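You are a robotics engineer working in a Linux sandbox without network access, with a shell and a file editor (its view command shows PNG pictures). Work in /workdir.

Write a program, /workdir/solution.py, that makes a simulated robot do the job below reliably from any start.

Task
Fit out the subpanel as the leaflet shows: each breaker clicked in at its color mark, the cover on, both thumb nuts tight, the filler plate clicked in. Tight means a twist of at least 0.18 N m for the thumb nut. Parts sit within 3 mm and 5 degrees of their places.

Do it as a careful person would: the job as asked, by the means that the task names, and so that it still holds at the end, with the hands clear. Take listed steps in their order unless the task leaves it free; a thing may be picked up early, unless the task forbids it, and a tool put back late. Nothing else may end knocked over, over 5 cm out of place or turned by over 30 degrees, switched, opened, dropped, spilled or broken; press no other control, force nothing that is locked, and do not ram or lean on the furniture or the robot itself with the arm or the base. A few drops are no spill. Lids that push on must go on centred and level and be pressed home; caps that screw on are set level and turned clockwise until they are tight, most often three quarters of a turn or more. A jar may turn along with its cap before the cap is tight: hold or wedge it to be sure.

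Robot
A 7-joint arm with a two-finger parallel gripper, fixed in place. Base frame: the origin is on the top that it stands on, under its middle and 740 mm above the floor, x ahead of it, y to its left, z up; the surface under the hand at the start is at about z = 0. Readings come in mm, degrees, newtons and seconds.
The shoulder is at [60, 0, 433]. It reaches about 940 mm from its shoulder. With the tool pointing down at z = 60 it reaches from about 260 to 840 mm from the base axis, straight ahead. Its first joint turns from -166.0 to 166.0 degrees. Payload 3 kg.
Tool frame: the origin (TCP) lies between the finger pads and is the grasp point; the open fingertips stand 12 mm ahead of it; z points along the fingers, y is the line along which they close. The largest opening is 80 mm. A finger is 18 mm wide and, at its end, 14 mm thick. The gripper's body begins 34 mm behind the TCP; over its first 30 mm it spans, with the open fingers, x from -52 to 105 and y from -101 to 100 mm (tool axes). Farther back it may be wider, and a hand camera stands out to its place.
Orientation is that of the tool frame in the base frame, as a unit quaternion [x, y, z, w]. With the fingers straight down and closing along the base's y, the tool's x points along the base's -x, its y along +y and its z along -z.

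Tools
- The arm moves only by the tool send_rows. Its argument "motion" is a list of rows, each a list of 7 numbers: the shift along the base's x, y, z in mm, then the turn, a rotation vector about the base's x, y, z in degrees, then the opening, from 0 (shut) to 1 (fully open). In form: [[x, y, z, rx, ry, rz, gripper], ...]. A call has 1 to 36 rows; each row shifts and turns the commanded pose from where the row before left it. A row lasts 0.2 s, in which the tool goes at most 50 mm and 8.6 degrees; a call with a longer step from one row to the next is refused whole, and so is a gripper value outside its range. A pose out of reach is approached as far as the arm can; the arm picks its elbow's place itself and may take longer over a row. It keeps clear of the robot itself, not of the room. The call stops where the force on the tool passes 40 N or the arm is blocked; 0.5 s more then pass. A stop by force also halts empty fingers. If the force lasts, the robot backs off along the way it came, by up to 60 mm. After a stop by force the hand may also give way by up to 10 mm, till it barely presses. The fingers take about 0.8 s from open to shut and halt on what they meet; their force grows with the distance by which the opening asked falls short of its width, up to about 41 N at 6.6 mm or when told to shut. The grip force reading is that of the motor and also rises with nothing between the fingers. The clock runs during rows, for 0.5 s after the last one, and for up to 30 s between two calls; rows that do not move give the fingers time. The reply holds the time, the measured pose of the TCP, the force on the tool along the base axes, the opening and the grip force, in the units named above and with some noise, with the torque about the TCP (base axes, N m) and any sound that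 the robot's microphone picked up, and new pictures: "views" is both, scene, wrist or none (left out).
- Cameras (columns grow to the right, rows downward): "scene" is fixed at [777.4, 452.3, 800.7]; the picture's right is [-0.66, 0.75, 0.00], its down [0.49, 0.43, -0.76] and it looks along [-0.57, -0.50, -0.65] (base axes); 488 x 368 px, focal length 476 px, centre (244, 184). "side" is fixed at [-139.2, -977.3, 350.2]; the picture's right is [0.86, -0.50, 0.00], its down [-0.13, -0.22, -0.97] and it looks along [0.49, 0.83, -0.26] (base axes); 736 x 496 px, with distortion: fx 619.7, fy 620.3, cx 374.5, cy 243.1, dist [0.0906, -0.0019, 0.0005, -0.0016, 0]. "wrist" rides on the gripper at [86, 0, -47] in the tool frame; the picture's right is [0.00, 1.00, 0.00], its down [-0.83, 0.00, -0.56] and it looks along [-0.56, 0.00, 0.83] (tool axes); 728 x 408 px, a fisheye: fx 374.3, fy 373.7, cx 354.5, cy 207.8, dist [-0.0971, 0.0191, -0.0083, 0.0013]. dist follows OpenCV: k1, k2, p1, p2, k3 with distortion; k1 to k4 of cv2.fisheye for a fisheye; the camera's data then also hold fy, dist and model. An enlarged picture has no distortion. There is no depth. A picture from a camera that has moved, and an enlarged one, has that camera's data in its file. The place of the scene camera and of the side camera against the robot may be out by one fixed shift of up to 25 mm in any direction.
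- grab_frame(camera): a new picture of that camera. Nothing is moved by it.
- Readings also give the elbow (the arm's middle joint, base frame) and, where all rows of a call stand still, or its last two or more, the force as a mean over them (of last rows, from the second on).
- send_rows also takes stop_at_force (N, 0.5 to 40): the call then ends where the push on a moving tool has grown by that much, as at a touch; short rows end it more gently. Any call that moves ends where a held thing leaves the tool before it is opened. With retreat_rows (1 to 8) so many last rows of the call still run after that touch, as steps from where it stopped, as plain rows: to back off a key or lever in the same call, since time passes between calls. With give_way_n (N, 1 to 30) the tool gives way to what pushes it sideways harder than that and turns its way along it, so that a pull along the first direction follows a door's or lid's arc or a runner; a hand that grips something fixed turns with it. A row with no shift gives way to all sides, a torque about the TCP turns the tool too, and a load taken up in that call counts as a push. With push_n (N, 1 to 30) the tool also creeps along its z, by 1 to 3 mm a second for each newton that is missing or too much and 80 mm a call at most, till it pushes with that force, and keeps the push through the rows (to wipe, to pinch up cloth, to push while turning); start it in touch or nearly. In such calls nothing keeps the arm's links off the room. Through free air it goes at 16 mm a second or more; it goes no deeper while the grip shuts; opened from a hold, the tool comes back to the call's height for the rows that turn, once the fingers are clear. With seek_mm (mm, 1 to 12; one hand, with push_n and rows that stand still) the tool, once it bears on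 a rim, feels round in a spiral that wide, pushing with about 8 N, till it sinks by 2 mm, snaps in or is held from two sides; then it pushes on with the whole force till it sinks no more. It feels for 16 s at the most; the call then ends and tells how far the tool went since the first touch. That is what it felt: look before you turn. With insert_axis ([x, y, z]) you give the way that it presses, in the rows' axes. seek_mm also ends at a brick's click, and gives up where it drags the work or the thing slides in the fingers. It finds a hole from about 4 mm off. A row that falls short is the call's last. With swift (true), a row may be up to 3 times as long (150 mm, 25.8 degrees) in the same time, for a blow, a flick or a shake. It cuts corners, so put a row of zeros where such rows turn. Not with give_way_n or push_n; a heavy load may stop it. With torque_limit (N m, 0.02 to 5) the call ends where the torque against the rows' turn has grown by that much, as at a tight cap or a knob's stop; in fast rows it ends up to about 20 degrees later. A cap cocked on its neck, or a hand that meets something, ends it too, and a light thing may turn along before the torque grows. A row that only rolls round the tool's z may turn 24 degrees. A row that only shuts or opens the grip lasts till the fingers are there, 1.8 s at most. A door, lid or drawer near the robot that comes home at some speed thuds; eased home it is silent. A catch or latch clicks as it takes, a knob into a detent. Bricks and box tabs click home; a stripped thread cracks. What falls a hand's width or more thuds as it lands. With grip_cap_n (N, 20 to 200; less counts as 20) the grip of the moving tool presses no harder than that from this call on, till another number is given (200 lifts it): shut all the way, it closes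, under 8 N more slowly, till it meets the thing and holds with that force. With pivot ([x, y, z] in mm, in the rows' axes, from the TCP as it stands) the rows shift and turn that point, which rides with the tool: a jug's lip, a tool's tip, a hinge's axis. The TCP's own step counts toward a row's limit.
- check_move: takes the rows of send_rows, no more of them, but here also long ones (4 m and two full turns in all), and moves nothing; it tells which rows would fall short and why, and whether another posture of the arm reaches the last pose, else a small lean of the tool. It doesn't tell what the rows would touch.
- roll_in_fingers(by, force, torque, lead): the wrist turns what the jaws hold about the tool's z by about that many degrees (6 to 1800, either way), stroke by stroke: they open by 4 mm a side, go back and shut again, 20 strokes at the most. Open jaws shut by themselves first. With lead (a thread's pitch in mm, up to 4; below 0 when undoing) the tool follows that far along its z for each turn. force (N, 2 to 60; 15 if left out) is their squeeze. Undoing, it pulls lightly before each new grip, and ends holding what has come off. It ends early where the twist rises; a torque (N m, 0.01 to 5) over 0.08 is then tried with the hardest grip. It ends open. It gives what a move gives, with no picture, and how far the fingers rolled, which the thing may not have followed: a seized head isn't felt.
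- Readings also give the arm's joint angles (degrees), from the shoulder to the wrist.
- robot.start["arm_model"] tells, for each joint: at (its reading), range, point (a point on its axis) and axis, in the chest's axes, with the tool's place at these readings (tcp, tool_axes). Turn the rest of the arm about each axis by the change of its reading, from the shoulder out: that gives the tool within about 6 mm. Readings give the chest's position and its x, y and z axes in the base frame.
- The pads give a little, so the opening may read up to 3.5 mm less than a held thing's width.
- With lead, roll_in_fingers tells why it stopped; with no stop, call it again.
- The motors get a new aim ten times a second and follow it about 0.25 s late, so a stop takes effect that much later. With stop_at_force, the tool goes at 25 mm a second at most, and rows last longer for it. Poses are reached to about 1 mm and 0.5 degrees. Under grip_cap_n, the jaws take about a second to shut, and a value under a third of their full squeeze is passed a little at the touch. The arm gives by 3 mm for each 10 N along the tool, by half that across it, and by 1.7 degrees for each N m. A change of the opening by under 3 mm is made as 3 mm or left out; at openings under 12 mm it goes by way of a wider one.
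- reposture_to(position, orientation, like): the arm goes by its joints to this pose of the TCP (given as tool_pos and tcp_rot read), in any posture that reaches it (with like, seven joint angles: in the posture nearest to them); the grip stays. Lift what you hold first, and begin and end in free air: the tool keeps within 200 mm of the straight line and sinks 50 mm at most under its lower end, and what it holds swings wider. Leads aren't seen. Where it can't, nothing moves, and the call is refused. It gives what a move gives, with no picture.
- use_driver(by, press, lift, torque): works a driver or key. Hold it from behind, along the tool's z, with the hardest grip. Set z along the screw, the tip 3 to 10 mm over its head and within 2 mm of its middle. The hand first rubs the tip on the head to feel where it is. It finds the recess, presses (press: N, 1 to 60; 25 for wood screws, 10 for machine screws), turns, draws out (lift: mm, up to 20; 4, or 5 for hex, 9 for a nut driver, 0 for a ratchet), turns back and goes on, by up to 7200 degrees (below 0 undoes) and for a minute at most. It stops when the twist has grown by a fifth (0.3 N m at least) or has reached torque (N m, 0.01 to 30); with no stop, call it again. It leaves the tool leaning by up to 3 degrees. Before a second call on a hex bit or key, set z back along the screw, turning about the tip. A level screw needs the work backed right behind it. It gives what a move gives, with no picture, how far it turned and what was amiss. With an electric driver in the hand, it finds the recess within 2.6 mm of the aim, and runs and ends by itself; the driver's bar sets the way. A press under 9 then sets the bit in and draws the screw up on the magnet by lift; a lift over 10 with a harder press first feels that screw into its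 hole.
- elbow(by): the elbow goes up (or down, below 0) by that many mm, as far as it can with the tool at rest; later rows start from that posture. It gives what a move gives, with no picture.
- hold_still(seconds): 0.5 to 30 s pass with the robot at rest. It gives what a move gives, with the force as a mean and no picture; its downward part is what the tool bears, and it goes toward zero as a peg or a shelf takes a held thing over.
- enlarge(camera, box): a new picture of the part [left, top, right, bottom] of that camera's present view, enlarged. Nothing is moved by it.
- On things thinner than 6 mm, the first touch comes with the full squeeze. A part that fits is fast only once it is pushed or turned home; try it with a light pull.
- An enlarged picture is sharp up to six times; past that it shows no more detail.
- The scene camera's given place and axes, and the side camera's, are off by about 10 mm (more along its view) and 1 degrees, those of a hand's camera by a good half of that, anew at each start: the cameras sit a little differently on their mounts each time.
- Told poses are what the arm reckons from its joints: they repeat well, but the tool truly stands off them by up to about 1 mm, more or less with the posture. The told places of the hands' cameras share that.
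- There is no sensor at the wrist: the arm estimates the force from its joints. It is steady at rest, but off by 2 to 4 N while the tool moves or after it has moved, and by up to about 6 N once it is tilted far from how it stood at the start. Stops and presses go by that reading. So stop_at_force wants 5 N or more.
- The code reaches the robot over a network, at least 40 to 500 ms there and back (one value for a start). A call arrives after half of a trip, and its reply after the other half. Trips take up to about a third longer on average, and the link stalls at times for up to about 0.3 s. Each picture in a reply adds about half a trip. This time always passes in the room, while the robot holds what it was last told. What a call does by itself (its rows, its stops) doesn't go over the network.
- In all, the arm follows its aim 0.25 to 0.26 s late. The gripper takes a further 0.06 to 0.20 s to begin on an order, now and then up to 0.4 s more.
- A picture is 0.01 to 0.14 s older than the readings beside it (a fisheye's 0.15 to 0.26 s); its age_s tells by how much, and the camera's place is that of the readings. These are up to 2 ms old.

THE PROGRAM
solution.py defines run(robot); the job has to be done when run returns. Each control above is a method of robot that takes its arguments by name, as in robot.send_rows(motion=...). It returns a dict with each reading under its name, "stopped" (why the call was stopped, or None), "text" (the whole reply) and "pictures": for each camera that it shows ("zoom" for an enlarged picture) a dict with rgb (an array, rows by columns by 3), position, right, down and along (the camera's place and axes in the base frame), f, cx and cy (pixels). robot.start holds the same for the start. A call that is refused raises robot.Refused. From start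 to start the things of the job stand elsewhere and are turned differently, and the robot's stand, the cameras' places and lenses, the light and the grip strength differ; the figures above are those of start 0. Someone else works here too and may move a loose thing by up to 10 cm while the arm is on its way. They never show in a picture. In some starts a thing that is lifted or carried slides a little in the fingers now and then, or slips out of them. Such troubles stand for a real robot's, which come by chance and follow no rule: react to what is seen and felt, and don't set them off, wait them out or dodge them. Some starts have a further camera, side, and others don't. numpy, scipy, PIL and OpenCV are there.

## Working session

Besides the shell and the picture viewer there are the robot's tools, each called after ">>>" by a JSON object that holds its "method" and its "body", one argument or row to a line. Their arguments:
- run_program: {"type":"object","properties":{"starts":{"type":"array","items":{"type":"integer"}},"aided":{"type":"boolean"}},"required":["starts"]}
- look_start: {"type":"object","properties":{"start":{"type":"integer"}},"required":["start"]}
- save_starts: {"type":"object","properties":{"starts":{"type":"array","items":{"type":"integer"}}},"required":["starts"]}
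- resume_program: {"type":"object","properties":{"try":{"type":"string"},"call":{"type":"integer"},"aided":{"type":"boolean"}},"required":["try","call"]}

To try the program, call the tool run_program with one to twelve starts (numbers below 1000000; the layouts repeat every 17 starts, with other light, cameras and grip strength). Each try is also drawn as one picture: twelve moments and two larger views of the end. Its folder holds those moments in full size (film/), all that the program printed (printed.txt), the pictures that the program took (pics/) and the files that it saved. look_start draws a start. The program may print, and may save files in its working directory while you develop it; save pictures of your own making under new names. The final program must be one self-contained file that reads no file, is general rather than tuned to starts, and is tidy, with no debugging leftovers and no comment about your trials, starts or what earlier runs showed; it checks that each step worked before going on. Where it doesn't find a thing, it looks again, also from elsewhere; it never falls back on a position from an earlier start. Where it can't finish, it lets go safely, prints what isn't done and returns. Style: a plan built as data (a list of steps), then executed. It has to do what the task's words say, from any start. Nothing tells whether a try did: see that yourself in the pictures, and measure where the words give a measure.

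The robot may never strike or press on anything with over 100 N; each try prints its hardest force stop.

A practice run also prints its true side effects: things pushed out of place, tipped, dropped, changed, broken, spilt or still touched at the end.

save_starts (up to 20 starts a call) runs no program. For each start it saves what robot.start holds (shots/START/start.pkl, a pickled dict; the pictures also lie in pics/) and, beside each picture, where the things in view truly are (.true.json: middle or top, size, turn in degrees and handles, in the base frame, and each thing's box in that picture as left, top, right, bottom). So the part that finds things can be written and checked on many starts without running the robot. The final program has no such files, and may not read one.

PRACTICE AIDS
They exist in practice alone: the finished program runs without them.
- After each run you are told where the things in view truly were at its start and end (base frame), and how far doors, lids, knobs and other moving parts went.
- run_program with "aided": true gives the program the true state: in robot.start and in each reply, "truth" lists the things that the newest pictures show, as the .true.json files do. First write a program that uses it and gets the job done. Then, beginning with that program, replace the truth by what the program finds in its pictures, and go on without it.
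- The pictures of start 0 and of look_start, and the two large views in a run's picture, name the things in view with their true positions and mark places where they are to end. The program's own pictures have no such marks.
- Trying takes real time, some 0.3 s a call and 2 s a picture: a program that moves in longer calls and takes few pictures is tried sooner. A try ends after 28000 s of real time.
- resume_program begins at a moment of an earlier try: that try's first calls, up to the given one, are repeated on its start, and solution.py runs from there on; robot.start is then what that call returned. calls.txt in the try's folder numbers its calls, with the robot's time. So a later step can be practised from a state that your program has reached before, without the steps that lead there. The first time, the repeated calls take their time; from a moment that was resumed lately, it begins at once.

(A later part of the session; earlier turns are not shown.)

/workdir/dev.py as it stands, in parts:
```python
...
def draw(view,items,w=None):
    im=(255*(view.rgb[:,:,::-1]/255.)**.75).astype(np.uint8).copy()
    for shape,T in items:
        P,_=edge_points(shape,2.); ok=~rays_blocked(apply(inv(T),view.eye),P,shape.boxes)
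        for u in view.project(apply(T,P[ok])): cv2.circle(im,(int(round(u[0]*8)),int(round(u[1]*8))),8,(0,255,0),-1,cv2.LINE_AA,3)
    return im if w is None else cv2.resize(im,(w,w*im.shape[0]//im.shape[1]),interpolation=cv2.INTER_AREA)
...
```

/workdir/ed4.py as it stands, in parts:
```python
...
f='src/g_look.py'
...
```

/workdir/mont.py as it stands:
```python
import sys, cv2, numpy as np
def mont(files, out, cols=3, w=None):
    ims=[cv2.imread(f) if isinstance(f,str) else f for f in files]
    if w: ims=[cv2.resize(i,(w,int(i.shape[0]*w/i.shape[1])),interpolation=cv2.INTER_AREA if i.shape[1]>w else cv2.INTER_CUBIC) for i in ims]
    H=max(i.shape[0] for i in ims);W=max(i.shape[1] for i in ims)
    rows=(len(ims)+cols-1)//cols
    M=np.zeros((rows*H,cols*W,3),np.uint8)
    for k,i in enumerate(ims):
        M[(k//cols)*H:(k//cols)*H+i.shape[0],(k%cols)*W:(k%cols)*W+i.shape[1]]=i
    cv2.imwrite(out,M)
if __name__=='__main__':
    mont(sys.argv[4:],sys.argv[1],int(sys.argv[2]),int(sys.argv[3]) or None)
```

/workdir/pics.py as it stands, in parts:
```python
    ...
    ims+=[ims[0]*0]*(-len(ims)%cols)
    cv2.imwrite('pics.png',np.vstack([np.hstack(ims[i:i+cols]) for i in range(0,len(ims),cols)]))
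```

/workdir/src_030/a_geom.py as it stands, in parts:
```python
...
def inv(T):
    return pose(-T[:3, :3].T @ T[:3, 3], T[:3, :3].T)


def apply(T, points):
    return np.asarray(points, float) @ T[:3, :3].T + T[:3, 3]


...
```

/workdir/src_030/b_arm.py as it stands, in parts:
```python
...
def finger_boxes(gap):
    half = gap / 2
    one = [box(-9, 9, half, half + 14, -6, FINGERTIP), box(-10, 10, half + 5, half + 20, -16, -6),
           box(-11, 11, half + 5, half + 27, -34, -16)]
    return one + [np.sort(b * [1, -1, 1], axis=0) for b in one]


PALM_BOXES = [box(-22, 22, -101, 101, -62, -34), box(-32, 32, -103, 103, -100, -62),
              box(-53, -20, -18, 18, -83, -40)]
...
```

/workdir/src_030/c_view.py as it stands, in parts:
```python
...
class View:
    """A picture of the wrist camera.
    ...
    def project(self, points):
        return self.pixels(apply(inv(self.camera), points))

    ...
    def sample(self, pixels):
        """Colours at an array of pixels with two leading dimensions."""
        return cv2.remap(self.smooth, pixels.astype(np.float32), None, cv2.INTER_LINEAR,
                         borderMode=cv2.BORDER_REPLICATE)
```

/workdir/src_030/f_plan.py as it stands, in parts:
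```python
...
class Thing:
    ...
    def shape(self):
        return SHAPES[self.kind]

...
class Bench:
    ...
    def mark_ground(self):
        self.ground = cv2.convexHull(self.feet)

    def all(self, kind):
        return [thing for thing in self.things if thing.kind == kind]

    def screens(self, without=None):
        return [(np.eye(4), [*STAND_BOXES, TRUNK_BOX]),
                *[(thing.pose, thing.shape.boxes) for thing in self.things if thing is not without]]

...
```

```bash
cd /workdir && for r in runs/031_*; do echo "== $r $(ls $r | grep -c drop_)"; grep -E "DROP|TRUTH|Trace|Error|Giving|NO LEG|: the |: it |: some" $r/log.txt | cut -c1-260; done | sed 's/array//g; s/fifteen-amp breaker/B/g; s/twenty-amp breaker/R/g; s/double breaker/G/g; s/ground fault breaker/Y/g' | head -120
```

```text
== runs/031_start5000 3
the blue breaker at slot 1: the fingers did not close on it
      #94 send_rows ['stopped in row 2: the held thing left the tool; the commanded pose is now the measured one']
the blue breaker at slot 1: it slipped out of the fingers
DROP blue breaker at [-145.   18.  142.] of 11 15
TRUTH [('B', ([-78., -17.,  63.]), 94)]
DROP red breaker at [152. -11. 143.] of 12 22
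TRUTH [('B', ([-78., -17.,  63.]), 94)]
[192 t290 p47] NO LEG the green breaker at slot 3
DROP cover at [-218.   34.  130.] of 13 23
TRUTH [('subpanel cover', ([-234.,   36.,   64.]), 23), ('B', ([-78., -17.,  63.]), 94)]
== runs/031_start5001 3
      #81 send_rows ['the tool went since the first touch: [-0.3, 3.2, 0.2]', 'stopped in row 3: it sank and bears again, or is held from two sides; the commanded pose is now the measured one']
      #84 send_rows ['heard: snap', "stopped in row 7: the force on the tool changed by as much as was asked; the commanded pose now lies on the row's line, as far along as the tool got"]
DROP thumb nut at [136.  90. 125.] of 21 32
TRUTH [('subpanel cover', ([  0.,   0., 105.]), 0), ('B', ([-88., -30.,  77.]), 0), ('thumb nut', ([126.,  91., 103.]), 0)]
DROP thumb nut at [253. 108. 125.] of 14 21
TRUTH [('G', ([214.,  27.,  25.]), 90), ('R', ([345.,  60.,  38.]), 0), ('thumb nut', ([126.,  91., 103.]), 0), ('thumb nut', ([228.,  96.,   8.]), 0)]
DROP filler plate at [-13.  40. 141.] of 14 20
TRUTH [('subpanel cover', ([  0.,   0., 105.]), 0), ('B', ([-88., -30.,  77.]), 0), ('thumb nut', ([120.,  85., 103.]), 0), ('filler plate', ([  3.,  27., 130.]), 0)]
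== runs/031_start5002 4
      #76 send_rows ['the tool went since the first touch: [-0.6, 0.5, -0.7]', 'heard: snap', 'stopped in row 3: it sank and bears again, or is held from two sides; the commanded pose is now the measured one']
      #120 send_rows ['the tool went since the first touch: [-0.4, 0.9, -0.7]', 'heard: snap', 'stopped in row 3: it sank and bears again, or is held from two sides; the commanded pose is now the measured one']
DROP green breaker at [ 31.  16. 154.] of 16 21
TRUTH [('G', ([ 57., -28.,  86.]), 16), ('R', ([-63., -30.,  78.]), 0), ('B', ([-89., -30.,  77.]), 0)]
DROP red breaker at [ 95.  -8. 143.] of 14 20
TRUTH [('R', ([119., -58.,  78.]), 90), ('G', ([ 52., -31.,  85.]), 14), ('R', ([-63., -30.,  78.]), 0), ('B', ([-89., -30.,  77.]), 0)]
DROP blue breaker at [ 53. -26. 142.] of 18 20
TRUTH [('B', ([ 72., -19., 124.]), 71), ('R', ([119., -58.,  78.]), 90), ('G', ([ 51., -31.,  85.]), 14), ('R', ([-63., -30.,  78.]), 0), ('B', ([-89., 
DROP cover at [-87.  60. 142.] of 17 22
TRUTH [('subpanel cover', ([-105.,  127.,   82.]), 31), ('B', ([ 72., -19., 124.]), 69), ('R', ([119., -58.,  78.]), 90), ('G', ([ 50., -32.,  85.]), 14), ('R', ([-63., -
== runs/031_start5003 4
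      #64 send_rows ['heard: thud', 'stopped in row 15: the held thing left the tool; the commanded pose is now the measured one']
the blue breaker at slot 1: the arm did not get there: stopped in row 15: the held thing left the tool; the commanded pose is now the measured one
      #67 send_rows ['stopped in row 5: the force on the tool passed its limit at 40 N (the readings are from after the stop); the commanded pose is now the measured one']
      #130 send_rows ['the tool went since the first touch: [-0.3, -0.2, -0.8]', 'heard: snap', 'stopped in row 3: it sank and bears again, or is held from two sides; the commanded pose is now the measured one']
      #154 send_rows ['the tool went since the first touch: [-0.4, -0.6, -0.8]', 'heard: snap', 'stopped in row 3: it sank and bears again, or is held from two sides; the commanded pose is now the measured one']
      #215 send_rows ['the tool went since the first touch: [-0.7, -0.5, -8.1]', 'heard: snap', 'stopped in row 3: it sank and bears again, or is held from two sides; the commanded pose is now the measured one']
DROP red breaker at [130.   4. 143.] of 13 20
TRUTH [('B', ([-88., -31.,  77.]), 0), ('R', ([-62., -31.,  78.]), 0), ('G', ([-24., -30.,  77.]), 0), ('R', ([ 94., -32.,  61.]), 79)]
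DROP blue breaker at [115. -97. 142.] of 8 13
TRUTH [('B', ([-88., -31.,  77.]), 0), ('R', ([-62., -31.,  78.]), 0), ('G', ([-24., -30.,  77.]), 0), ('R', ([ 93., -27.,  61.]), 79), ('B', ([117., -6
DROP yellow breaker at [ 141. -120.  142.] of 7 13
TRUTH [('B', ([-88., -31.,  77.]), 0), ('R', ([-62., -31.,  78.]), 0), ('G', ([-24., -30.,  77.]), 0), ('R', ([ 92., -27.,  61.]), 83), ('B', ([112., -6
DROP cover at [-305.   72.  142.] of 9 24
TRUTH [('subpanel cover', ([-290.,   74.,   19.]), 3), ('B', ([-88., -31.,  77.]), 0), ('R', ([-62., -31.,  78.]), 0)]
== runs/031_start5004 3
      #99 send_rows ['heard: snap', "stopped in row 5: the force on the tool changed by as much as was asked; the commanded pose now lies on the row's line, as far along as the tool got"]
DROP thumb nut at [156. 119. 120.] of 13 25
TRUTH [('subpanel cover', ([  2.,   0., 105.]), 0), ('B', ([-88., -29.,  77.]), 0)]
DROP thumb nut at [ 156. -144.  110.] of 7 20
TRUTH [('R', ([303., -62.,  38.]), 0), ('thumb nut', ([ 159., -151.,    8.]), 0)]
DROP filler plate at [112. -72. 129.] of 9 12
TRUTH [('subpanel cover', ([  2.,   0., 105.]), 0), ('B', ([-88., -29.,  77.]), 0), ('filler plate', ([111., -66., 108.]), 0)]
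== runs/031_start5005 4
      #80 send_rows ['the tool went since the first touch: [0.9, -0.3, 0.1]', 'stopped in row 3: it sank and bears again, or is held from two sides; the commanded pose is now the measured one']
      #83 send_rows ['heard: snap', "stopped in row 5: the force on the tool changed by as much as was asked; the commanded pose now lies on the row's line, as far along as the tool got"]
DROP red breaker at [-20. -40. 143.] of 18 21
TRUTH [('B', ([-89., -30.,  77.]), 0), ('R', ([-36., -37.,  84.]), 11)]
the green breaker at slot 3: the arm did not get there: stopped in row 5: the force on the tool changed by as much as was asked; the commanded pose now lies on the row's line, as far along as the tool got
DROP green breaker at [  88. -124.  142.] of 10 18
TRUTH [('B', ([-89., -30.,  77.]), 0), ('R', ([-36., -37.,  84.]), 11)]
the red breaker at slot 5: something is in the way on the bench
      #462 send_rows ['heard: thud', 'stopped in row 12: the held thing left the tool; the commanded pose is now the measured one']
the red breaker at slot 5: the arm did not get there: stopped in row 12: the held thing left the tool; the commanded pose is now the measured one
DROP red breaker at [  91. -105.  143.] of 17 28
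TRUTH [('B', ([-89., -30.,  77.]), 0), ('R', ([ 82., -46.,  58.]), 104), ('R', ([-36., -37.,  84.]), 11)]
DROP cover at [-189.   49.  142.] of 15 24
TRUTH [('subpanel cover', ([-210.,   32.,   71.]), 26), ('B', ([-89., -30.,  77.]), 0), ('R', ([ 82., -46.,  58.]), 104), ('R', ([-36., -37.,  84.]), 11)]
== runs/031_start5006 0
      #84 send_rows ['the tool went since the first touch: [0.6, 0.2, -0.9]', 'heard: snap', 'stopped in row 3: it sank and bears again, or is held from two sides; the commanded pose is now the measured one']
      #129 send_rows ['the tool went since the first touch: [-0.1, 1.1, 0.0]', 'stopped in row 3: it sank and bears again, or is held from two sides; the commanded pose is now the measured one']
      #132 send_rows ['heard: snap', "stopped in row 6: the force on the tool changed by as much as was asked; the commanded pose now lies on the row's line, as far along as the tool got"]
DROP green breaker at [-114.   89.  154.] of 14 29
Giving up the arm did not get there: out of reach
== runs/031_start5007 2
      #80 send_rows ['the tool went since the first touch: [-0.4, 4.6, 0.4]', 'stopped in row 3: it sank and bears again, or is held from two sides; the commanded pose is now the measured one']
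      #83 send_rows ['heard: snap', "stopped in row 6: the force on the tool changed by as much as was asked; the commanded pose now lies on the row's line, as far along as the tool got"]
DROP thumb nut at [ 23.  80. 125.] of 22 29
TRUTH [('subpanel cover', ([  1.,  -0., 105.]), 0), ('B', ([-88., -30.,  77.]), 0), ('thumb nut', ([ 13.,  79., 103.]), 0)]
DROP thumb nut at [ 102. -234.   71.] of 2 20
TRUTH [('R', ([ 252., -151.,   12.]), 90), ('thumb nut', ([ 102., -236.,    8.]), 0)]
the filler plate: something is in the way on the bench
the filler plate: something is in the way on the bench
the filler plate: something is in the way on the bench
the filler plate: something is in the way on the bench
      #267 send_rows ['stopped in row 5: the held thing left the tool; the commanded pose is now the measured one']
the filler plate: something is in the way on the bench
the filler plate: something is in the way on the bench
the filler plate: something is in the way on the bench
the filler plate: something is in the way on the bench
the filler plate: something is in the way on the bench
the filler plate: something is in the way on the bench
the filler plate: something is in the way on the bench
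the filler plate: something is in the way on the bench
the filler plate: something is in the way on the bench
Traceback (most recent call last):
<run_path>.Trouble: something is in the way on the bench
Traceback (most recent call last):
RuntimeError: too many recoveries
== runs/031_start5008 4
DROP blue breaker at [-19.  -9. 142.] of 16 21
TRUTH [('B', ([-29., -43.,  78.]), 90)]
DROP red breaker at [ 38. -28. 143.] of 15 21
TRUTH [('B', ([-43., -38.,  78.]), 90), ('R', ([ 65., -43.,  64.]), 90)]
DROP green breaker at [109. -15. 142.] of 8 16
TRUTH [('B', ([-43., -38.,  78.]), 90), ('R', ([ 66., -38.,  67.]), 105), ('G', ([ 92., -21.,  96.]), 69)]
DROP cover at [-358.  -19.  130.] of 10 26
TRUTH [('subpanel cover', ([-341.,  -10.,   13.]), 0)]
== runs/031_start5009 4
      #51 send_rows ['stopped in row 6: the held thing left the tool; the commanded pose is now the measured one']
the blue breaker at slot 1: the arm did not get there: stopped in row 6: the held thing left the tool; the commanded pose is now the measured one
      #106 send_rows ['stopped in row 4: the held thing left the tool; the commanded pose is now the measured one']
the blue breaker at slot 1: the arm did not get there: stopped in row 4: the held thing left the tool; the commanded pose is now the measured one
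      #109 send_rows ['stopped in row 5: the force on the tool passed its limit at 40 N (the readings are from after the stop); the commanded pose is now the measured one']
      #133 send_rows ['the tool went since the first touch: [-0.8, 0.0, -0.7]', 'heard: snap', 'stopped in row 3: it sank and bears again, or is held from two sides; the commanded pose is now the measured one']
DROP red breaker at [ 71. -27. 143.] of 16 24
TRUTH [('B', ([-89., -31.,  77.]), 0), ('R', ([-1., 78., 66.]), 48)]
DROP green breaker at [  45. -109.  142.] of 13 21
```

```bash
cd /workdir && for r in runs/031_start5010 runs/031_start5011; do echo "== $r $(ls $r | grep -c drop_)"; grep -E "DROP|Trace|Error|Giving|NO LEG|: the |: it |: some|passed" $r/log.txt | cut -c1-200; done; echo; grep -E "^   #(6[2-9]) " runs/031_start5003/moves.txt | cut -c1-250; echo; grep -E "^   #(10[4-9]|110) " runs/031_start5009/moves.txt | cut -c1-250; n=$(grep -m1 passed runs/031_start5011/log.txt | awk '{print substr($1,2)}'); for k in $(seq $((n-4)) $((n+1))); do grep -E "^   #$k " runs/031_start5011/moves.txt | cut -c1-250; done
```

```text
== runs/031_start5010 3
      #76 send_rows ['the tool went since the first touch: [-0.3, 0.3, -7.8]', 'heard: snap', 'stopped in row 3: it sank and bears again, or is held from two sides; the commanded pose is now the measu
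DROP thumb nut at [ -6. 122. 125.] of 25 31
DROP thumb nut at [278.  43. 125.] of 18 26
DROP filler plate at [126.  -4. 129.] of 17 20
== runs/031_start5011 4
      #76 send_rows ['the tool went since the first touch: [-0.1, -0.2, -0.7]', 'heard: snap', 'stopped in row 3: it sank and bears again, or is held from two sides; the commanded pose is now the meas
      #114 send_rows ['stopped in row 4: the held thing left the tool; the commanded pose is now the measured one']
the red breaker at slot 2: the arm did not get there: stopped in row 4: the held thing left the tool; the commanded pose is now the measured one
      #117 send_rows ['stopped in row 5: the force on the tool passed its limit at 40 N (the readings are from after the stop); the commanded pose is now the measured one']
      #141 send_rows ['the tool went since the first touch: [0.8, -0.5, -0.7]', 'heard: snap', 'stopped in row 3: it sank and bears again, or is held from two sides; the commanded pose is now the meas
      #203 send_rows ['the tool went since the first touch: [0.0, -0.4, -0.9]', 'heard: snap', 'stopped in row 3: it sank and bears again, or is held from two sides; the commanded pose is now the meas
DROP red breaker at [168. -44. 143.] of 7 15
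DROP blue breaker at [ 87. -81. 142.] of 14 21
DROP yellow breaker at [ 78. -47. 142.] of 18 21
the cover: the fingers did not close on it
DROP cover at [-212.   87.  142.] of 10 21

   #62 104.4 send_rows 1 [0. 0. 0. 0. 0. 0.] {} -> [482.6, 121.3, 15.6] F[0.0, -0.5, -0.2] gap 42.0 []
   #63 105.5 send_rows 1 [ 0.  0. 12.  0.  0.  0.] {'stop_at_force': 16} -> [482.1, 121.4, 27.2] F[-0.1, 1.2, -2.0] gap 42.0 []
   #64 108.8 send_rows 29 [ -32.6  -21.5   76.     0.    -0.1 -147.4] {} -> [466.2, 110.7, 103.3] F[1.6, 0.5, -0.7] gap 8.0 ['heard: thud', 'stopped in row 15: the held thing left the tool; the commanded pose is now the measured one']
   #65 109.6 send_rows 1 [0.  0.  0.2 0.  0.  0. ] {} -> [466.2, 110.7, 103.3] F[1.3, 0.5, -0.7] gap 0.0 []
   #66 112.8 send_rows 13 [16.8 10.5  0.  -0.2  0.1 71.4] {} -> [483.9, 120.2, 103.4] F[-1.7, 0.3, -0.5] gap 0.0 []
   #67 116.2 send_rows 5 [ -0.4  -0.5 -82.   -0.1   0.1   0.2] {'stop_at_force': 7.0} -> [483.1, 120.3, 38.5] F[-1.1, 1.3, 1.0] gap 0.0 ['stopped in row 5: the force on the tool passed its limit at 40 N (the readings are from after the stop); the com
   #68 117.2 send_rows 2 [0. 0. 0. 0. 0. 0.] {} -> [483.1, 120.3, 38.6] F[-1.1, 1.5, 0.9] gap 0.0 []
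   #69 118.8 send_rows 5 [ -8.3 -13.3  96.4   0.    0.    0. ] {} -> [475.2, 107.5, 135.4] F[-0.9, 1.4, 0.7] gap 0.0 []

   #104 194.7 send_rows 1 [0. 0. 0. 0. 0. 0.] {} -> [453.4, 75.4, 64.2] F[0.3, -1.0, -1.0] gap 41.5 []
   #105 196.0 send_rows 1 [ 0.  0. 12.  0.  0.  0.] {'stop_at_force': 16} -> [453.7, 75.4, 76.0] F[1.2, -1.4, -3.8] gap 41.5 []
   #106 197.3 send_rows 29 [-192.1  205.3   93.1   -0.     0.1  180. ] {} -> [448.1, 75.6, 151.8] F[2.6, -0.7, -1.0] gap 4.6 ['stopped in row 4: the held thing left the tool; the commanded pose is now the measured one']
   #107 198.2 send_rows 1 [0.  0.  0.3 0.  0.  0. ] {} -> [448.2, 75.9, 151.7] F[2.4, -0.8, -0.9] gap 0.0 []
   #108 199.2 send_rows 1 [ 1.9 -0.6  0.   0.   0.2 -1.3] {} -> [449.9, 74.8, 151.3] F[1.9, -0.6, -1.0] gap 0.0 []
   #109 202.8 send_rows 5 [  3.2   0.5 -82.1   0.   -0.1  -0.2] {'stop_at_force': 7.0} -> [451.8, 75.6, 86.2] F[1.1, 0.4, 1.3] gap 0.0 ['stopped in row 5: the force on the tool passed its limit at 40 N (the readings are from after the stop); the comm
   #110 204.0 send_rows 2 [0. 0. 0. 0. 0. 0.] {} -> [451.7, 75.6, 86.3] F[1.4, -0.1, -0.4] gap 0.0 []
   #113 195.0 send_rows 1 [ 0.  0. 12.  0.  0.  0.] {'stop_at_force': 16} -> [373.8, 125.6, 76.1] F[-0.5, 0.0, -0.8] gap 41.4 []
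   #114 196.4 send_rows 22 [-74.5 153.2  93.1  -0.1   0.   90.5] {} -> [374.5, 125.0, 160.4] F[0.2, -1.4, 0.1] gap 1.5 ['stopped in row 4: the held thing left the tool; the commanded pose is now the measured one']
   #115 197.3 send_rows 1 [0.  0.  8.7 0.  0.  0. ] {} -> [374.5, 124.6, 169.4] F[0.4, -1.4, -0.1] gap 0.0 []
   #116 198.1 send_rows 1 [ 0.5  0.   0.  -0.3 -0.2  0.3] {} -> [374.6, 124.9, 169.3] F[0.3, -1.3, -0.1] gap 0.0 []
   #117 202.3 send_rows 5 [ -0.9   1.3 -99.1   0.1  -0.   -0.6] {'stop_at_force': 7.0} -> [374.1, 126.3, 88.3] F[-0.1, -0.9, -0.1] gap 0.0 ['stopped in row 5: the force on the tool passed its limit at 40 N (the readings are from after the stop); the 
   #118 203.3 send_rows 2 [0. 0. 0. 0. 0. 0.] {} -> [374.1, 126.3, 88.3] F[-0.9, -1.3, 1.1] gap 0.0 []
```

```bash
cd /workdir && grep -v identify runs/031_start5000/log.txt | sed -n 12,60p | cut -c1-220
```

```text
[39 t48 p19] LEG the blue breaker at slot 1 stage cost 47 tilt 13 w 42 [ 422. -694.   12.] -> [450. -50.   0.] [-61.  55.   2.  81. -18.  35.  56.] 1.1s
[43 t70 p20] confirm True blue breaker [0.72 0.53] moved [1.4 0.1] [ 420.93 -694.02   12.27] err [-0.1 -1.   0.3]
      #44 check_move ['every row is in reach']
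the blue breaker at slot 1: the fingers did not close on it
[50 t81 p20] RECOVER
[52 t83 p20] LEG the blue breaker at slot 1 stage cost 47 tilt 13 w 42 [ 421. -694.   12.] -> [450. -50.   0.] [-61.  55.   2.  81. -18.  35.  56.] 1.0s
[55 t86 p21] confirm False blue breaker [-0.72  0.06] moved [0. 0.] [ 420.93 -694.02   12.27] err [70.9  1.   0.3]
[60 t91 p23] LEG the blue breaker at slot 1 stage cost 32 tilt 0 w 42 [ 352. -695.   12.] -> [487. -50.  12.] [-61.  56.  -7.  77.   8.  47.  32.] 1.6s
[64 t100 p24] confirm True blue breaker [0.84 0.53] moved [1.7 0.1] [ 349.88 -695.13   12.25] err [-0.1 -0.1  0.3]
      #65 check_move ['every row is in reach']
[70 t110 p24] took gap 42.1 off [ 0.07  0.42 -0.35  0.08 -0.09  0.38]
[73 t117 p25] hold 0.48 tool-frame shift [ 0.68 -0.12 -0.05] turn [-0.1 -1.  -0.1]
[76 t125 p25] lower 0.1 off [ 1.  -0.1] [ 0.  -1.7  0.4]
[79 t129 p25] LEG the blue breaker at slot 1 stage cost 42 tilt 13 w 42 [450. -50.  12.] -> [450. -50.   0.] [ -69.   27.   41.  153. -113.   11.   80.] 0.8s
[83 t134 p26] confirm True blue breaker [0.8  0.56] moved [0.9 0.2] [450.79 -49.52  12.27] err [-0.2  0.5  0.3]
      #84 check_move ['every row is in reach']
[89 t144 p26] took gap 42.1 off [ 0.48  0.23 -0.23  0.03  0.15  0.28]
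[92 t149 p27] hold 0.41 tool-frame shift [-0.99  0.41 -0.26] turn [-0.1 -0.4 -0.1]
      #94 send_rows ['stopped in row 2: the held thing left the tool; the commanded pose is now the measured one']
the blue breaker at slot 1: it slipped out of the fingers
[94 t152 p27] RECOVER
[100 t158 p29] LEG the blue breaker at slot 1 stage cost 48 tilt 13 w 42 [444. -20.  12.] -> [450. -50.   0.] [ -57.   36.   54.  140.  -60.   45. -176.] 0.8s
[105 t169 p30] confirm True blue breaker [0.86 0.54] moved [2.4 0.1] [441.93 -21.36  12.29] err [-0.1 -0.4  0.3]
      #106 check_move ['every row is in reach']
[111 t179 p30] took gap 42.1 off [-0.09 -0.43  0.4   0.3   0.11 -0.06]
[114 t186 p31] hold 0.39 tool-frame shift [ 0.19  0.18 -0.76] turn [-0.5 -0.3 -0.2]
[117 t193 p31] lower -0.77 off [ 0.3  -0.52] [-3.1  0.5  5.4]
[120 t197 p31] LEG the blue breaker at slot 1 final cost 35 tilt 0 w 42 [450. -50.  37.] -> [ 280. -211.   40.] [  74.   50.  -66.  147.   84.   45. -152.] 0.1s
[126 t206 p32] confirm True blue breaker [0.71 0.46] moved [0.9 0.2] [449.9  -49.24  36.91] err [-0.1  0.8 -0.1]
      #127 check_move ['every row is in reach']
[132 t214 p32] took gap 41.6 off [ 0.   -0.    0.51  0.09  0.05  0.33]
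DROP blue breaker at [-145.   18.  142.] of 11 15
TRUTH [('fifteen-amp breaker', array([-78., -17.,  63.]), 94)]
[149 t234 p38] LEG the red breaker at slot 2 final cost 26 tilt 0 w 42 [ 142. -548.   38.] -> [ 280. -237.   40.] [-81.  31.  -0. 125.  -0.  24. -16.] 0.3s
[153 t240 p39] confirm True red breaker [0.66 0.45] moved [0.6 0.1] [ 141.78 -547.82   37.66] err [-0.2 -0.8 -0.3]
      #154 check_move ['every row is in reach']
[159 t248 p39] took gap 41.6 off [-0.29 -0.31  0.31  0.27 -0.24 -0.32]
      #161 send_rows ['heard: thud']
DROP red breaker at [152. -11. 143.] of 12 22
TRUTH [('fifteen-amp breaker', array([-78., -17.,  63.]), 94)]
[176 t265 p45] LEG the green breaker at slot 3 slide cost 14 tilt 0 w 0 [ 395. -498.   25.] -> [ 366. -525.   25.] [ -54.   36.   -2.  115.    3.   29. -152.] 0.4s
[179 t273 p46] confirm True green breaker [0.75 0.42] moved [5.3 0.3] [ 399.93 -500.4    24.96] err [-1.1  0.6 -0. ]
[179 t273 p46] LEG the green breaker at slot 3 slide cost 14 tilt 0 w 0 [ 400. -500.   25.] -> [ 370. -527.   25.] [ -53.   37.   -2.  114.    3.   30. -152.] 0.3s
[182 t275 p47] confirm True green breaker [0.72 0.42] moved [0.2 0.1] [ 399.99 -500.2    24.94] err [-1.   0.8 -0.1]
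      #183 check_move ['every row is in reach']
[192 t290 p47] NO LEG the green breaker at slot 3
[192 t290 p47] STEP the green breaker at slot 3 False real 1090
[192 t290 p47] LEG the cover final cost 44 tilt 0 w 10 [272.  46.  13.] -> [ 309. -300.   92.] [  18.   19.  -18.  154. -146.  -10. -120.] 0.2s
[198 t299 p48] confirm True cover [0.74 0.54] moved [0.8 0.2] [271.43  45.27  12.68] err [ 0.4  0.3 -0.3]
```

```bash
cd /workdir && cat > drops.py <<'E'
exec(open('dev.py').read())
DROPS={f.split('start')[1].replace('/drop_','.')[:-4]:f for f in sorted(glob.glob('runs/03[1-9]_start*/drop_*.pkl'))}
def load(name):
    d=pickle.load(open(DROPS[name],'rb')); b=Bench(); b.things=[Thing(*t) for t in d['things']]; b.feet=d['feet']; b.mark_ground(); d['bench']=b
    d['V']=[[View(p,d['mount'],[*b.screens(),(p['tool'],finger_boxes(0)+PALM_BOXES)]) for p in pair] for pair in d['views']]
    return d
def sheet(ims,cols,w,names=None,out='pics.png'):
    o=[]
    for k,im in enumerate(ims):
        s=w/max(im.shape[:2]); im=cv2.resize(im,None,fx=s,fy=s,interpolation=cv2.INTER_AREA); t=np.zeros((max(int(i.shape[0]*w/max(i.shape[:2])+1) for i in ims),w,3),np.uint8); t[:im.shape[0],:im.shape[1]]=im[:t.shape[0],:w]
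        if names: cv2.putText(t,names[k],(3,14),0,.5,(0,255,255),1)
        o.append(t)
    o+=[o[0]*0]*(-len(o)%cols); cv2.imwrite(out,np.vstack([np.hstack(o[i:i+cols]) for i in range(0,len(o),cols)]))
E
cat > /tmp/p.py <<'E'
exec(open('drops.py').read())
ims=[];names=[]
for n in DROPS:
    d=load(n); print(n,d['kind'],len(d['V']),d['V'][0][0].size if d['V'] else None,end=' | ')
    if 'breaker' in d['kind'] and d['V']: ims.append(draw(d['V'][0][0],[])); names.append(n+' '+d['kind'])
sheet(ims,5,380,names)
E
python3 /tmp/p.py
```

```text
5000.1 blue breaker 3 [728 728] | 5000.2 red breaker 3 [728 728] | 5000.3 cover 3 [728 728] | 5001.1 thumb nut 3 [728 728] | 5001.2 thumb nut 3 [728 728] | 5001.3 filler plate 3 [728 728] | 5002.1 green breaker 3 [728 728] | 5002.2 red breaker 3 [728 728] | 5002.3 blue breaker 3 [728 728] | 5002.4 cover 3 [728 728] | 5003.1 red breaker 3 [728 728] | 5003.2 blue breaker 3 [728 728] | 5003.3 yellow breaker 3 [728 728] | 5003.4 cover 3 [728 728] | 5004.1 thumb nut 3 [728 728] | 5004.2 thumb nut 3 [728 728] | 5004.3 filler plate 3 [728 728] | 5005.1 red breaker 3 [728 728] | 5005.2 green breaker 3 [728 728] | 5005.3 red breaker 3 [728 728] | 5005.4 cover 3 [728 728] | 5007.1 thumb nut 3 [728 728] | 5007.2 thumb nut 3 [728 728] | 5008.1 blue breaker 3 [728 728] | 5008.2 red breaker 3 [728 728] | 5008.3 green breaker 3 [728 728] | 5008.4 cover 3 [728 728] | 5009.1 red breaker 3 [728 728] | 5009.2 green breaker 3 [728 728] | 5009.3 red breaker 3 [728 728] | 5009.4 cover 3 [728 728] | 5010.1 thumb nut 3 [728 728] | 5010.2 thumb nut 3 [728 728] | 5010.3 filler plate 3 [728 728] | 5011.1 red breaker 3 [728 728] | 5011.2 blue breaker 3 [728 728] | 5011.3 yellow breaker 3 [728 728] | 5011.4 cover 3 [728 728] | 
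```

View /workdir/pics.png

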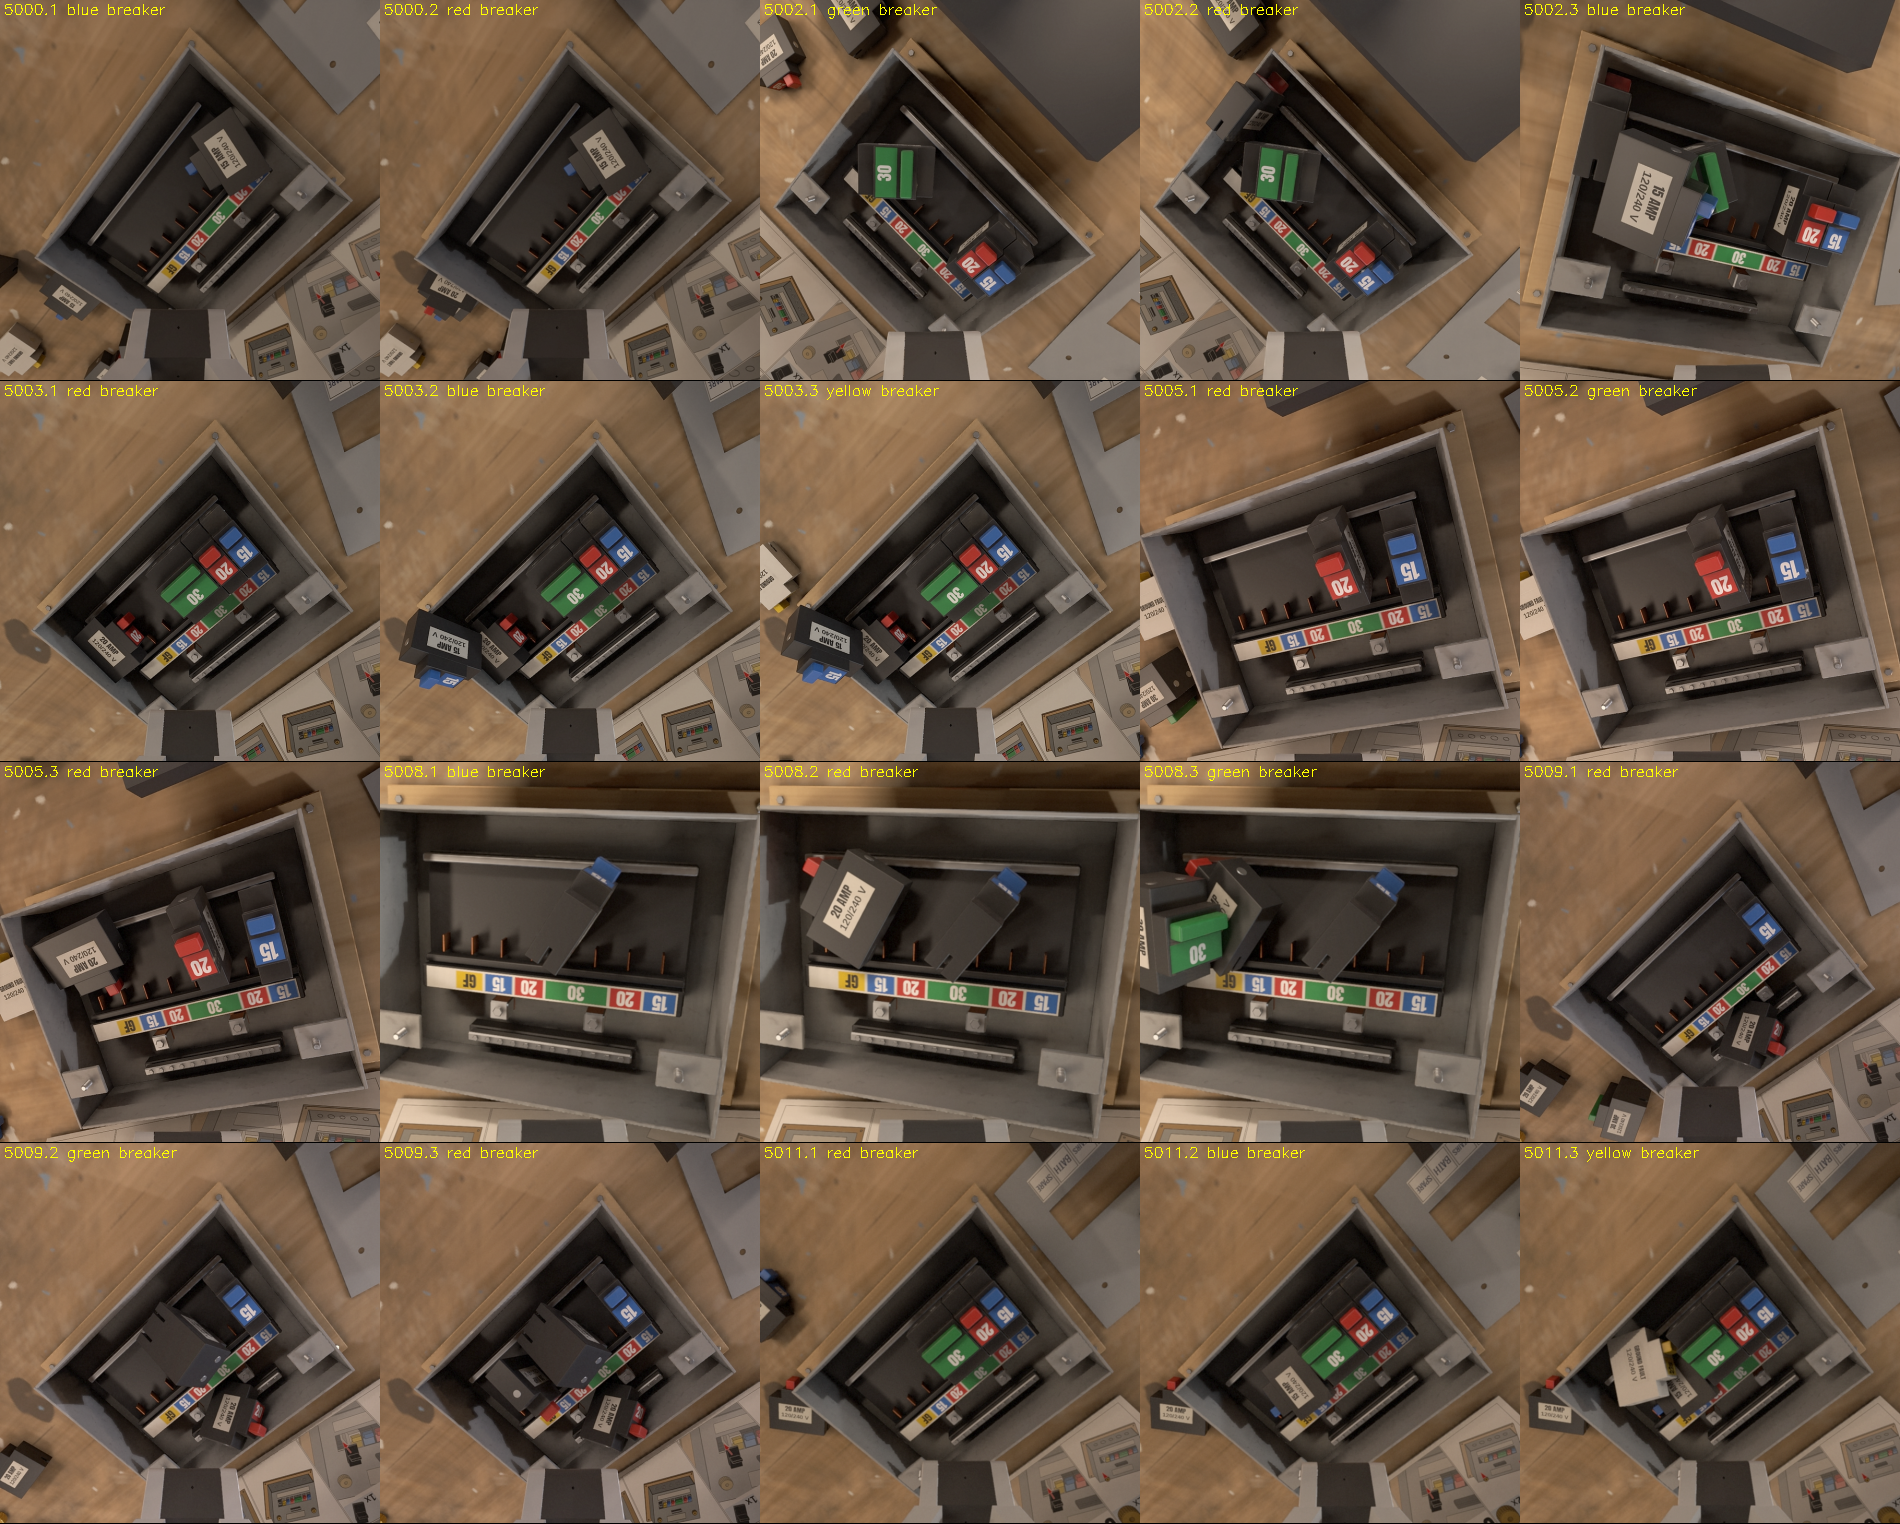

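```bash
cd /workdir && cat > /tmp/p.py <<'E'
exec(open('drops.py').read())
ims=[];names=[]
for n in DROPS:
    d=load(n)
    if 'breaker' not in d['kind'] and d['V']: ims.append(draw(d['V'][0][0],[])); names.append(n+' '+d['kind'])
sheet(ims,6,310,names)
E
python3 /tmp/p.py
```

```text
(no output)
```

View /workdir/pics.png

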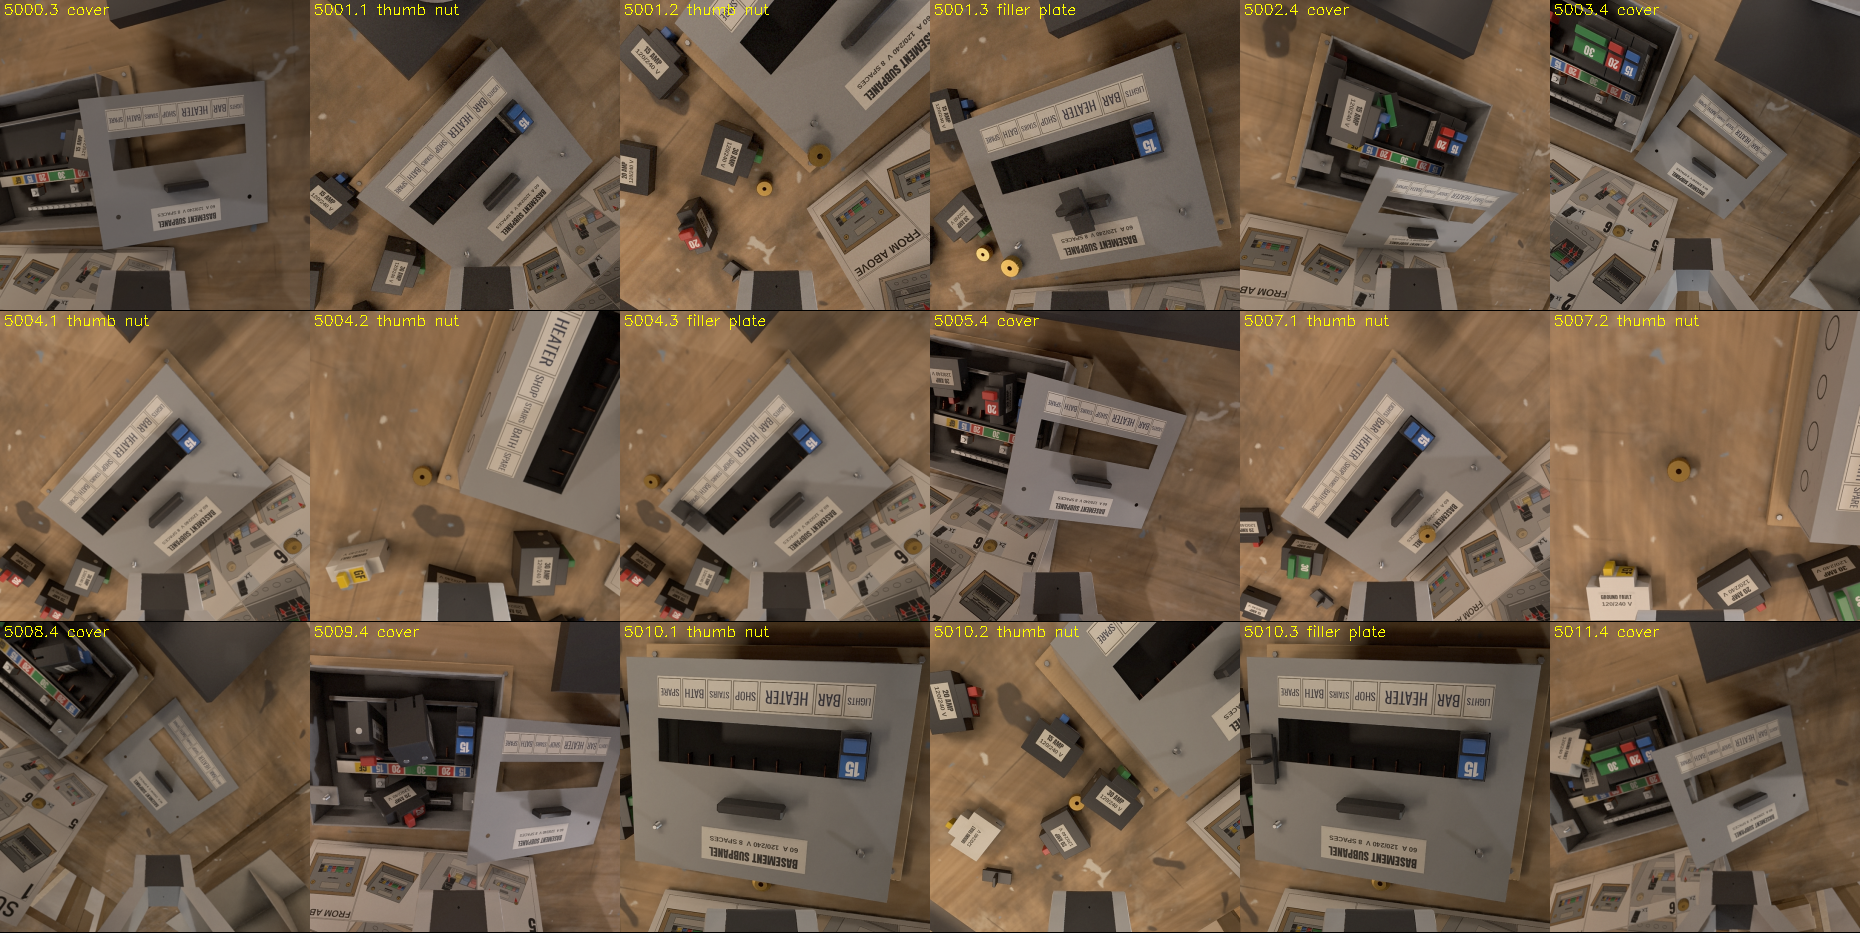

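```bash
cd /workdir && cat > /tmp/p.py <<'E'
exec(open('drops.py').read())
d=load('5008.1'); P=d['bench'].all('panel')[0].pose
xs=np.arange(-140,140,.35); ys=np.arange(115,-115,-.35)
def ortho(v,z):
    g=np.stack([*np.meshgrid(xs,ys),np.full((len(ys),len(xs)),z)],-1)
    return v.sample(v.project(apply(P,g)))
V=[p[0] for p in d['V']]
print([apply(inv(P),v.eye).round() for v in V])
def grad(i):
    i=np.log(i.mean(-1)+8); return cv2.GaussianBlur(i,(0,0),1.5)-cv2.GaussianBlur(i,(0,0),10)
regions={'rail':(20,95,-80,-60),'stabs':(30,100,-12,12),'lugR':(30,55,38,56),'lugL':(-55,-30,38,56),'neutral':(-50,50,65,90),'plateR':(100,120,-55,0),'plateL':(-120,-100,-55,0),'strip':(-90,90,18,34),'ridge':(20,90,8,17),'plateback':(-40,40,85,100),'platefront':(0,90,-92,-76)}
res={k:[] for k in regions}; zs=np.arange(8,75,1.5)
for z in zs:
    o=[grad(ortho(v,z)) for v in V]
    for k,(x0,x1,y0,y1) in regions.items():
        m=np.ix_((ys>y0)&(ys<y1),(xs>x0)&(xs<x1)); a=[i[m].ravel() for i in o]; c=np.corrcoef(a); res[k].append((c[0,1]+c[0,2]+c[1,2])/3)
for k in res: print(k,zs[np.argmax(res[k])],np.max(res[k]).round(2))
ims=[]
for z,k in ((40,0),(52,0),(40,1),(52,2)):
    im=(255*(ortho(V[k],z)[:,:,::-1]/255)**.55).clip(0,255).astype(np.uint8).copy()
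    for x in range(-120,121,20): cv2.putText(im,str(x),(int((x+140)/.35)-10,12),0,.35,(0,255,255)); cv2.line(im,(int((x+140)/.35),14),(int((x+140)/.35),24),(0,255,255))
    for y in range(-100,101,20): cv2.putText(im,str(y),(12,int((115-y)/.35)+3),0,.35,(0,255,255)); cv2.line(im,(0,int((115-y)/.35)),(10,int((115-y)/.35)),(0,255,255))
    ims.append(im)
sheet(ims,2,800)
E
python3 /tmp/p.py
```

```text
[array([-78., -98., 393.]), array([-124.,   20.,  393.]), array([ 76.,  93., 395.])]
rail 51.5 0.78
stabs 53.0 0.15
lugR 51.5 0.44
lugL 50.0 0.38
neutral 42.5 0.63
plateR 36.5 0.26
plateL 47.0 0.48
strip 57.5 0.47
ridge 23.0 0.48
plateback 42.5 0.77
platefront 50.0 0.68
```

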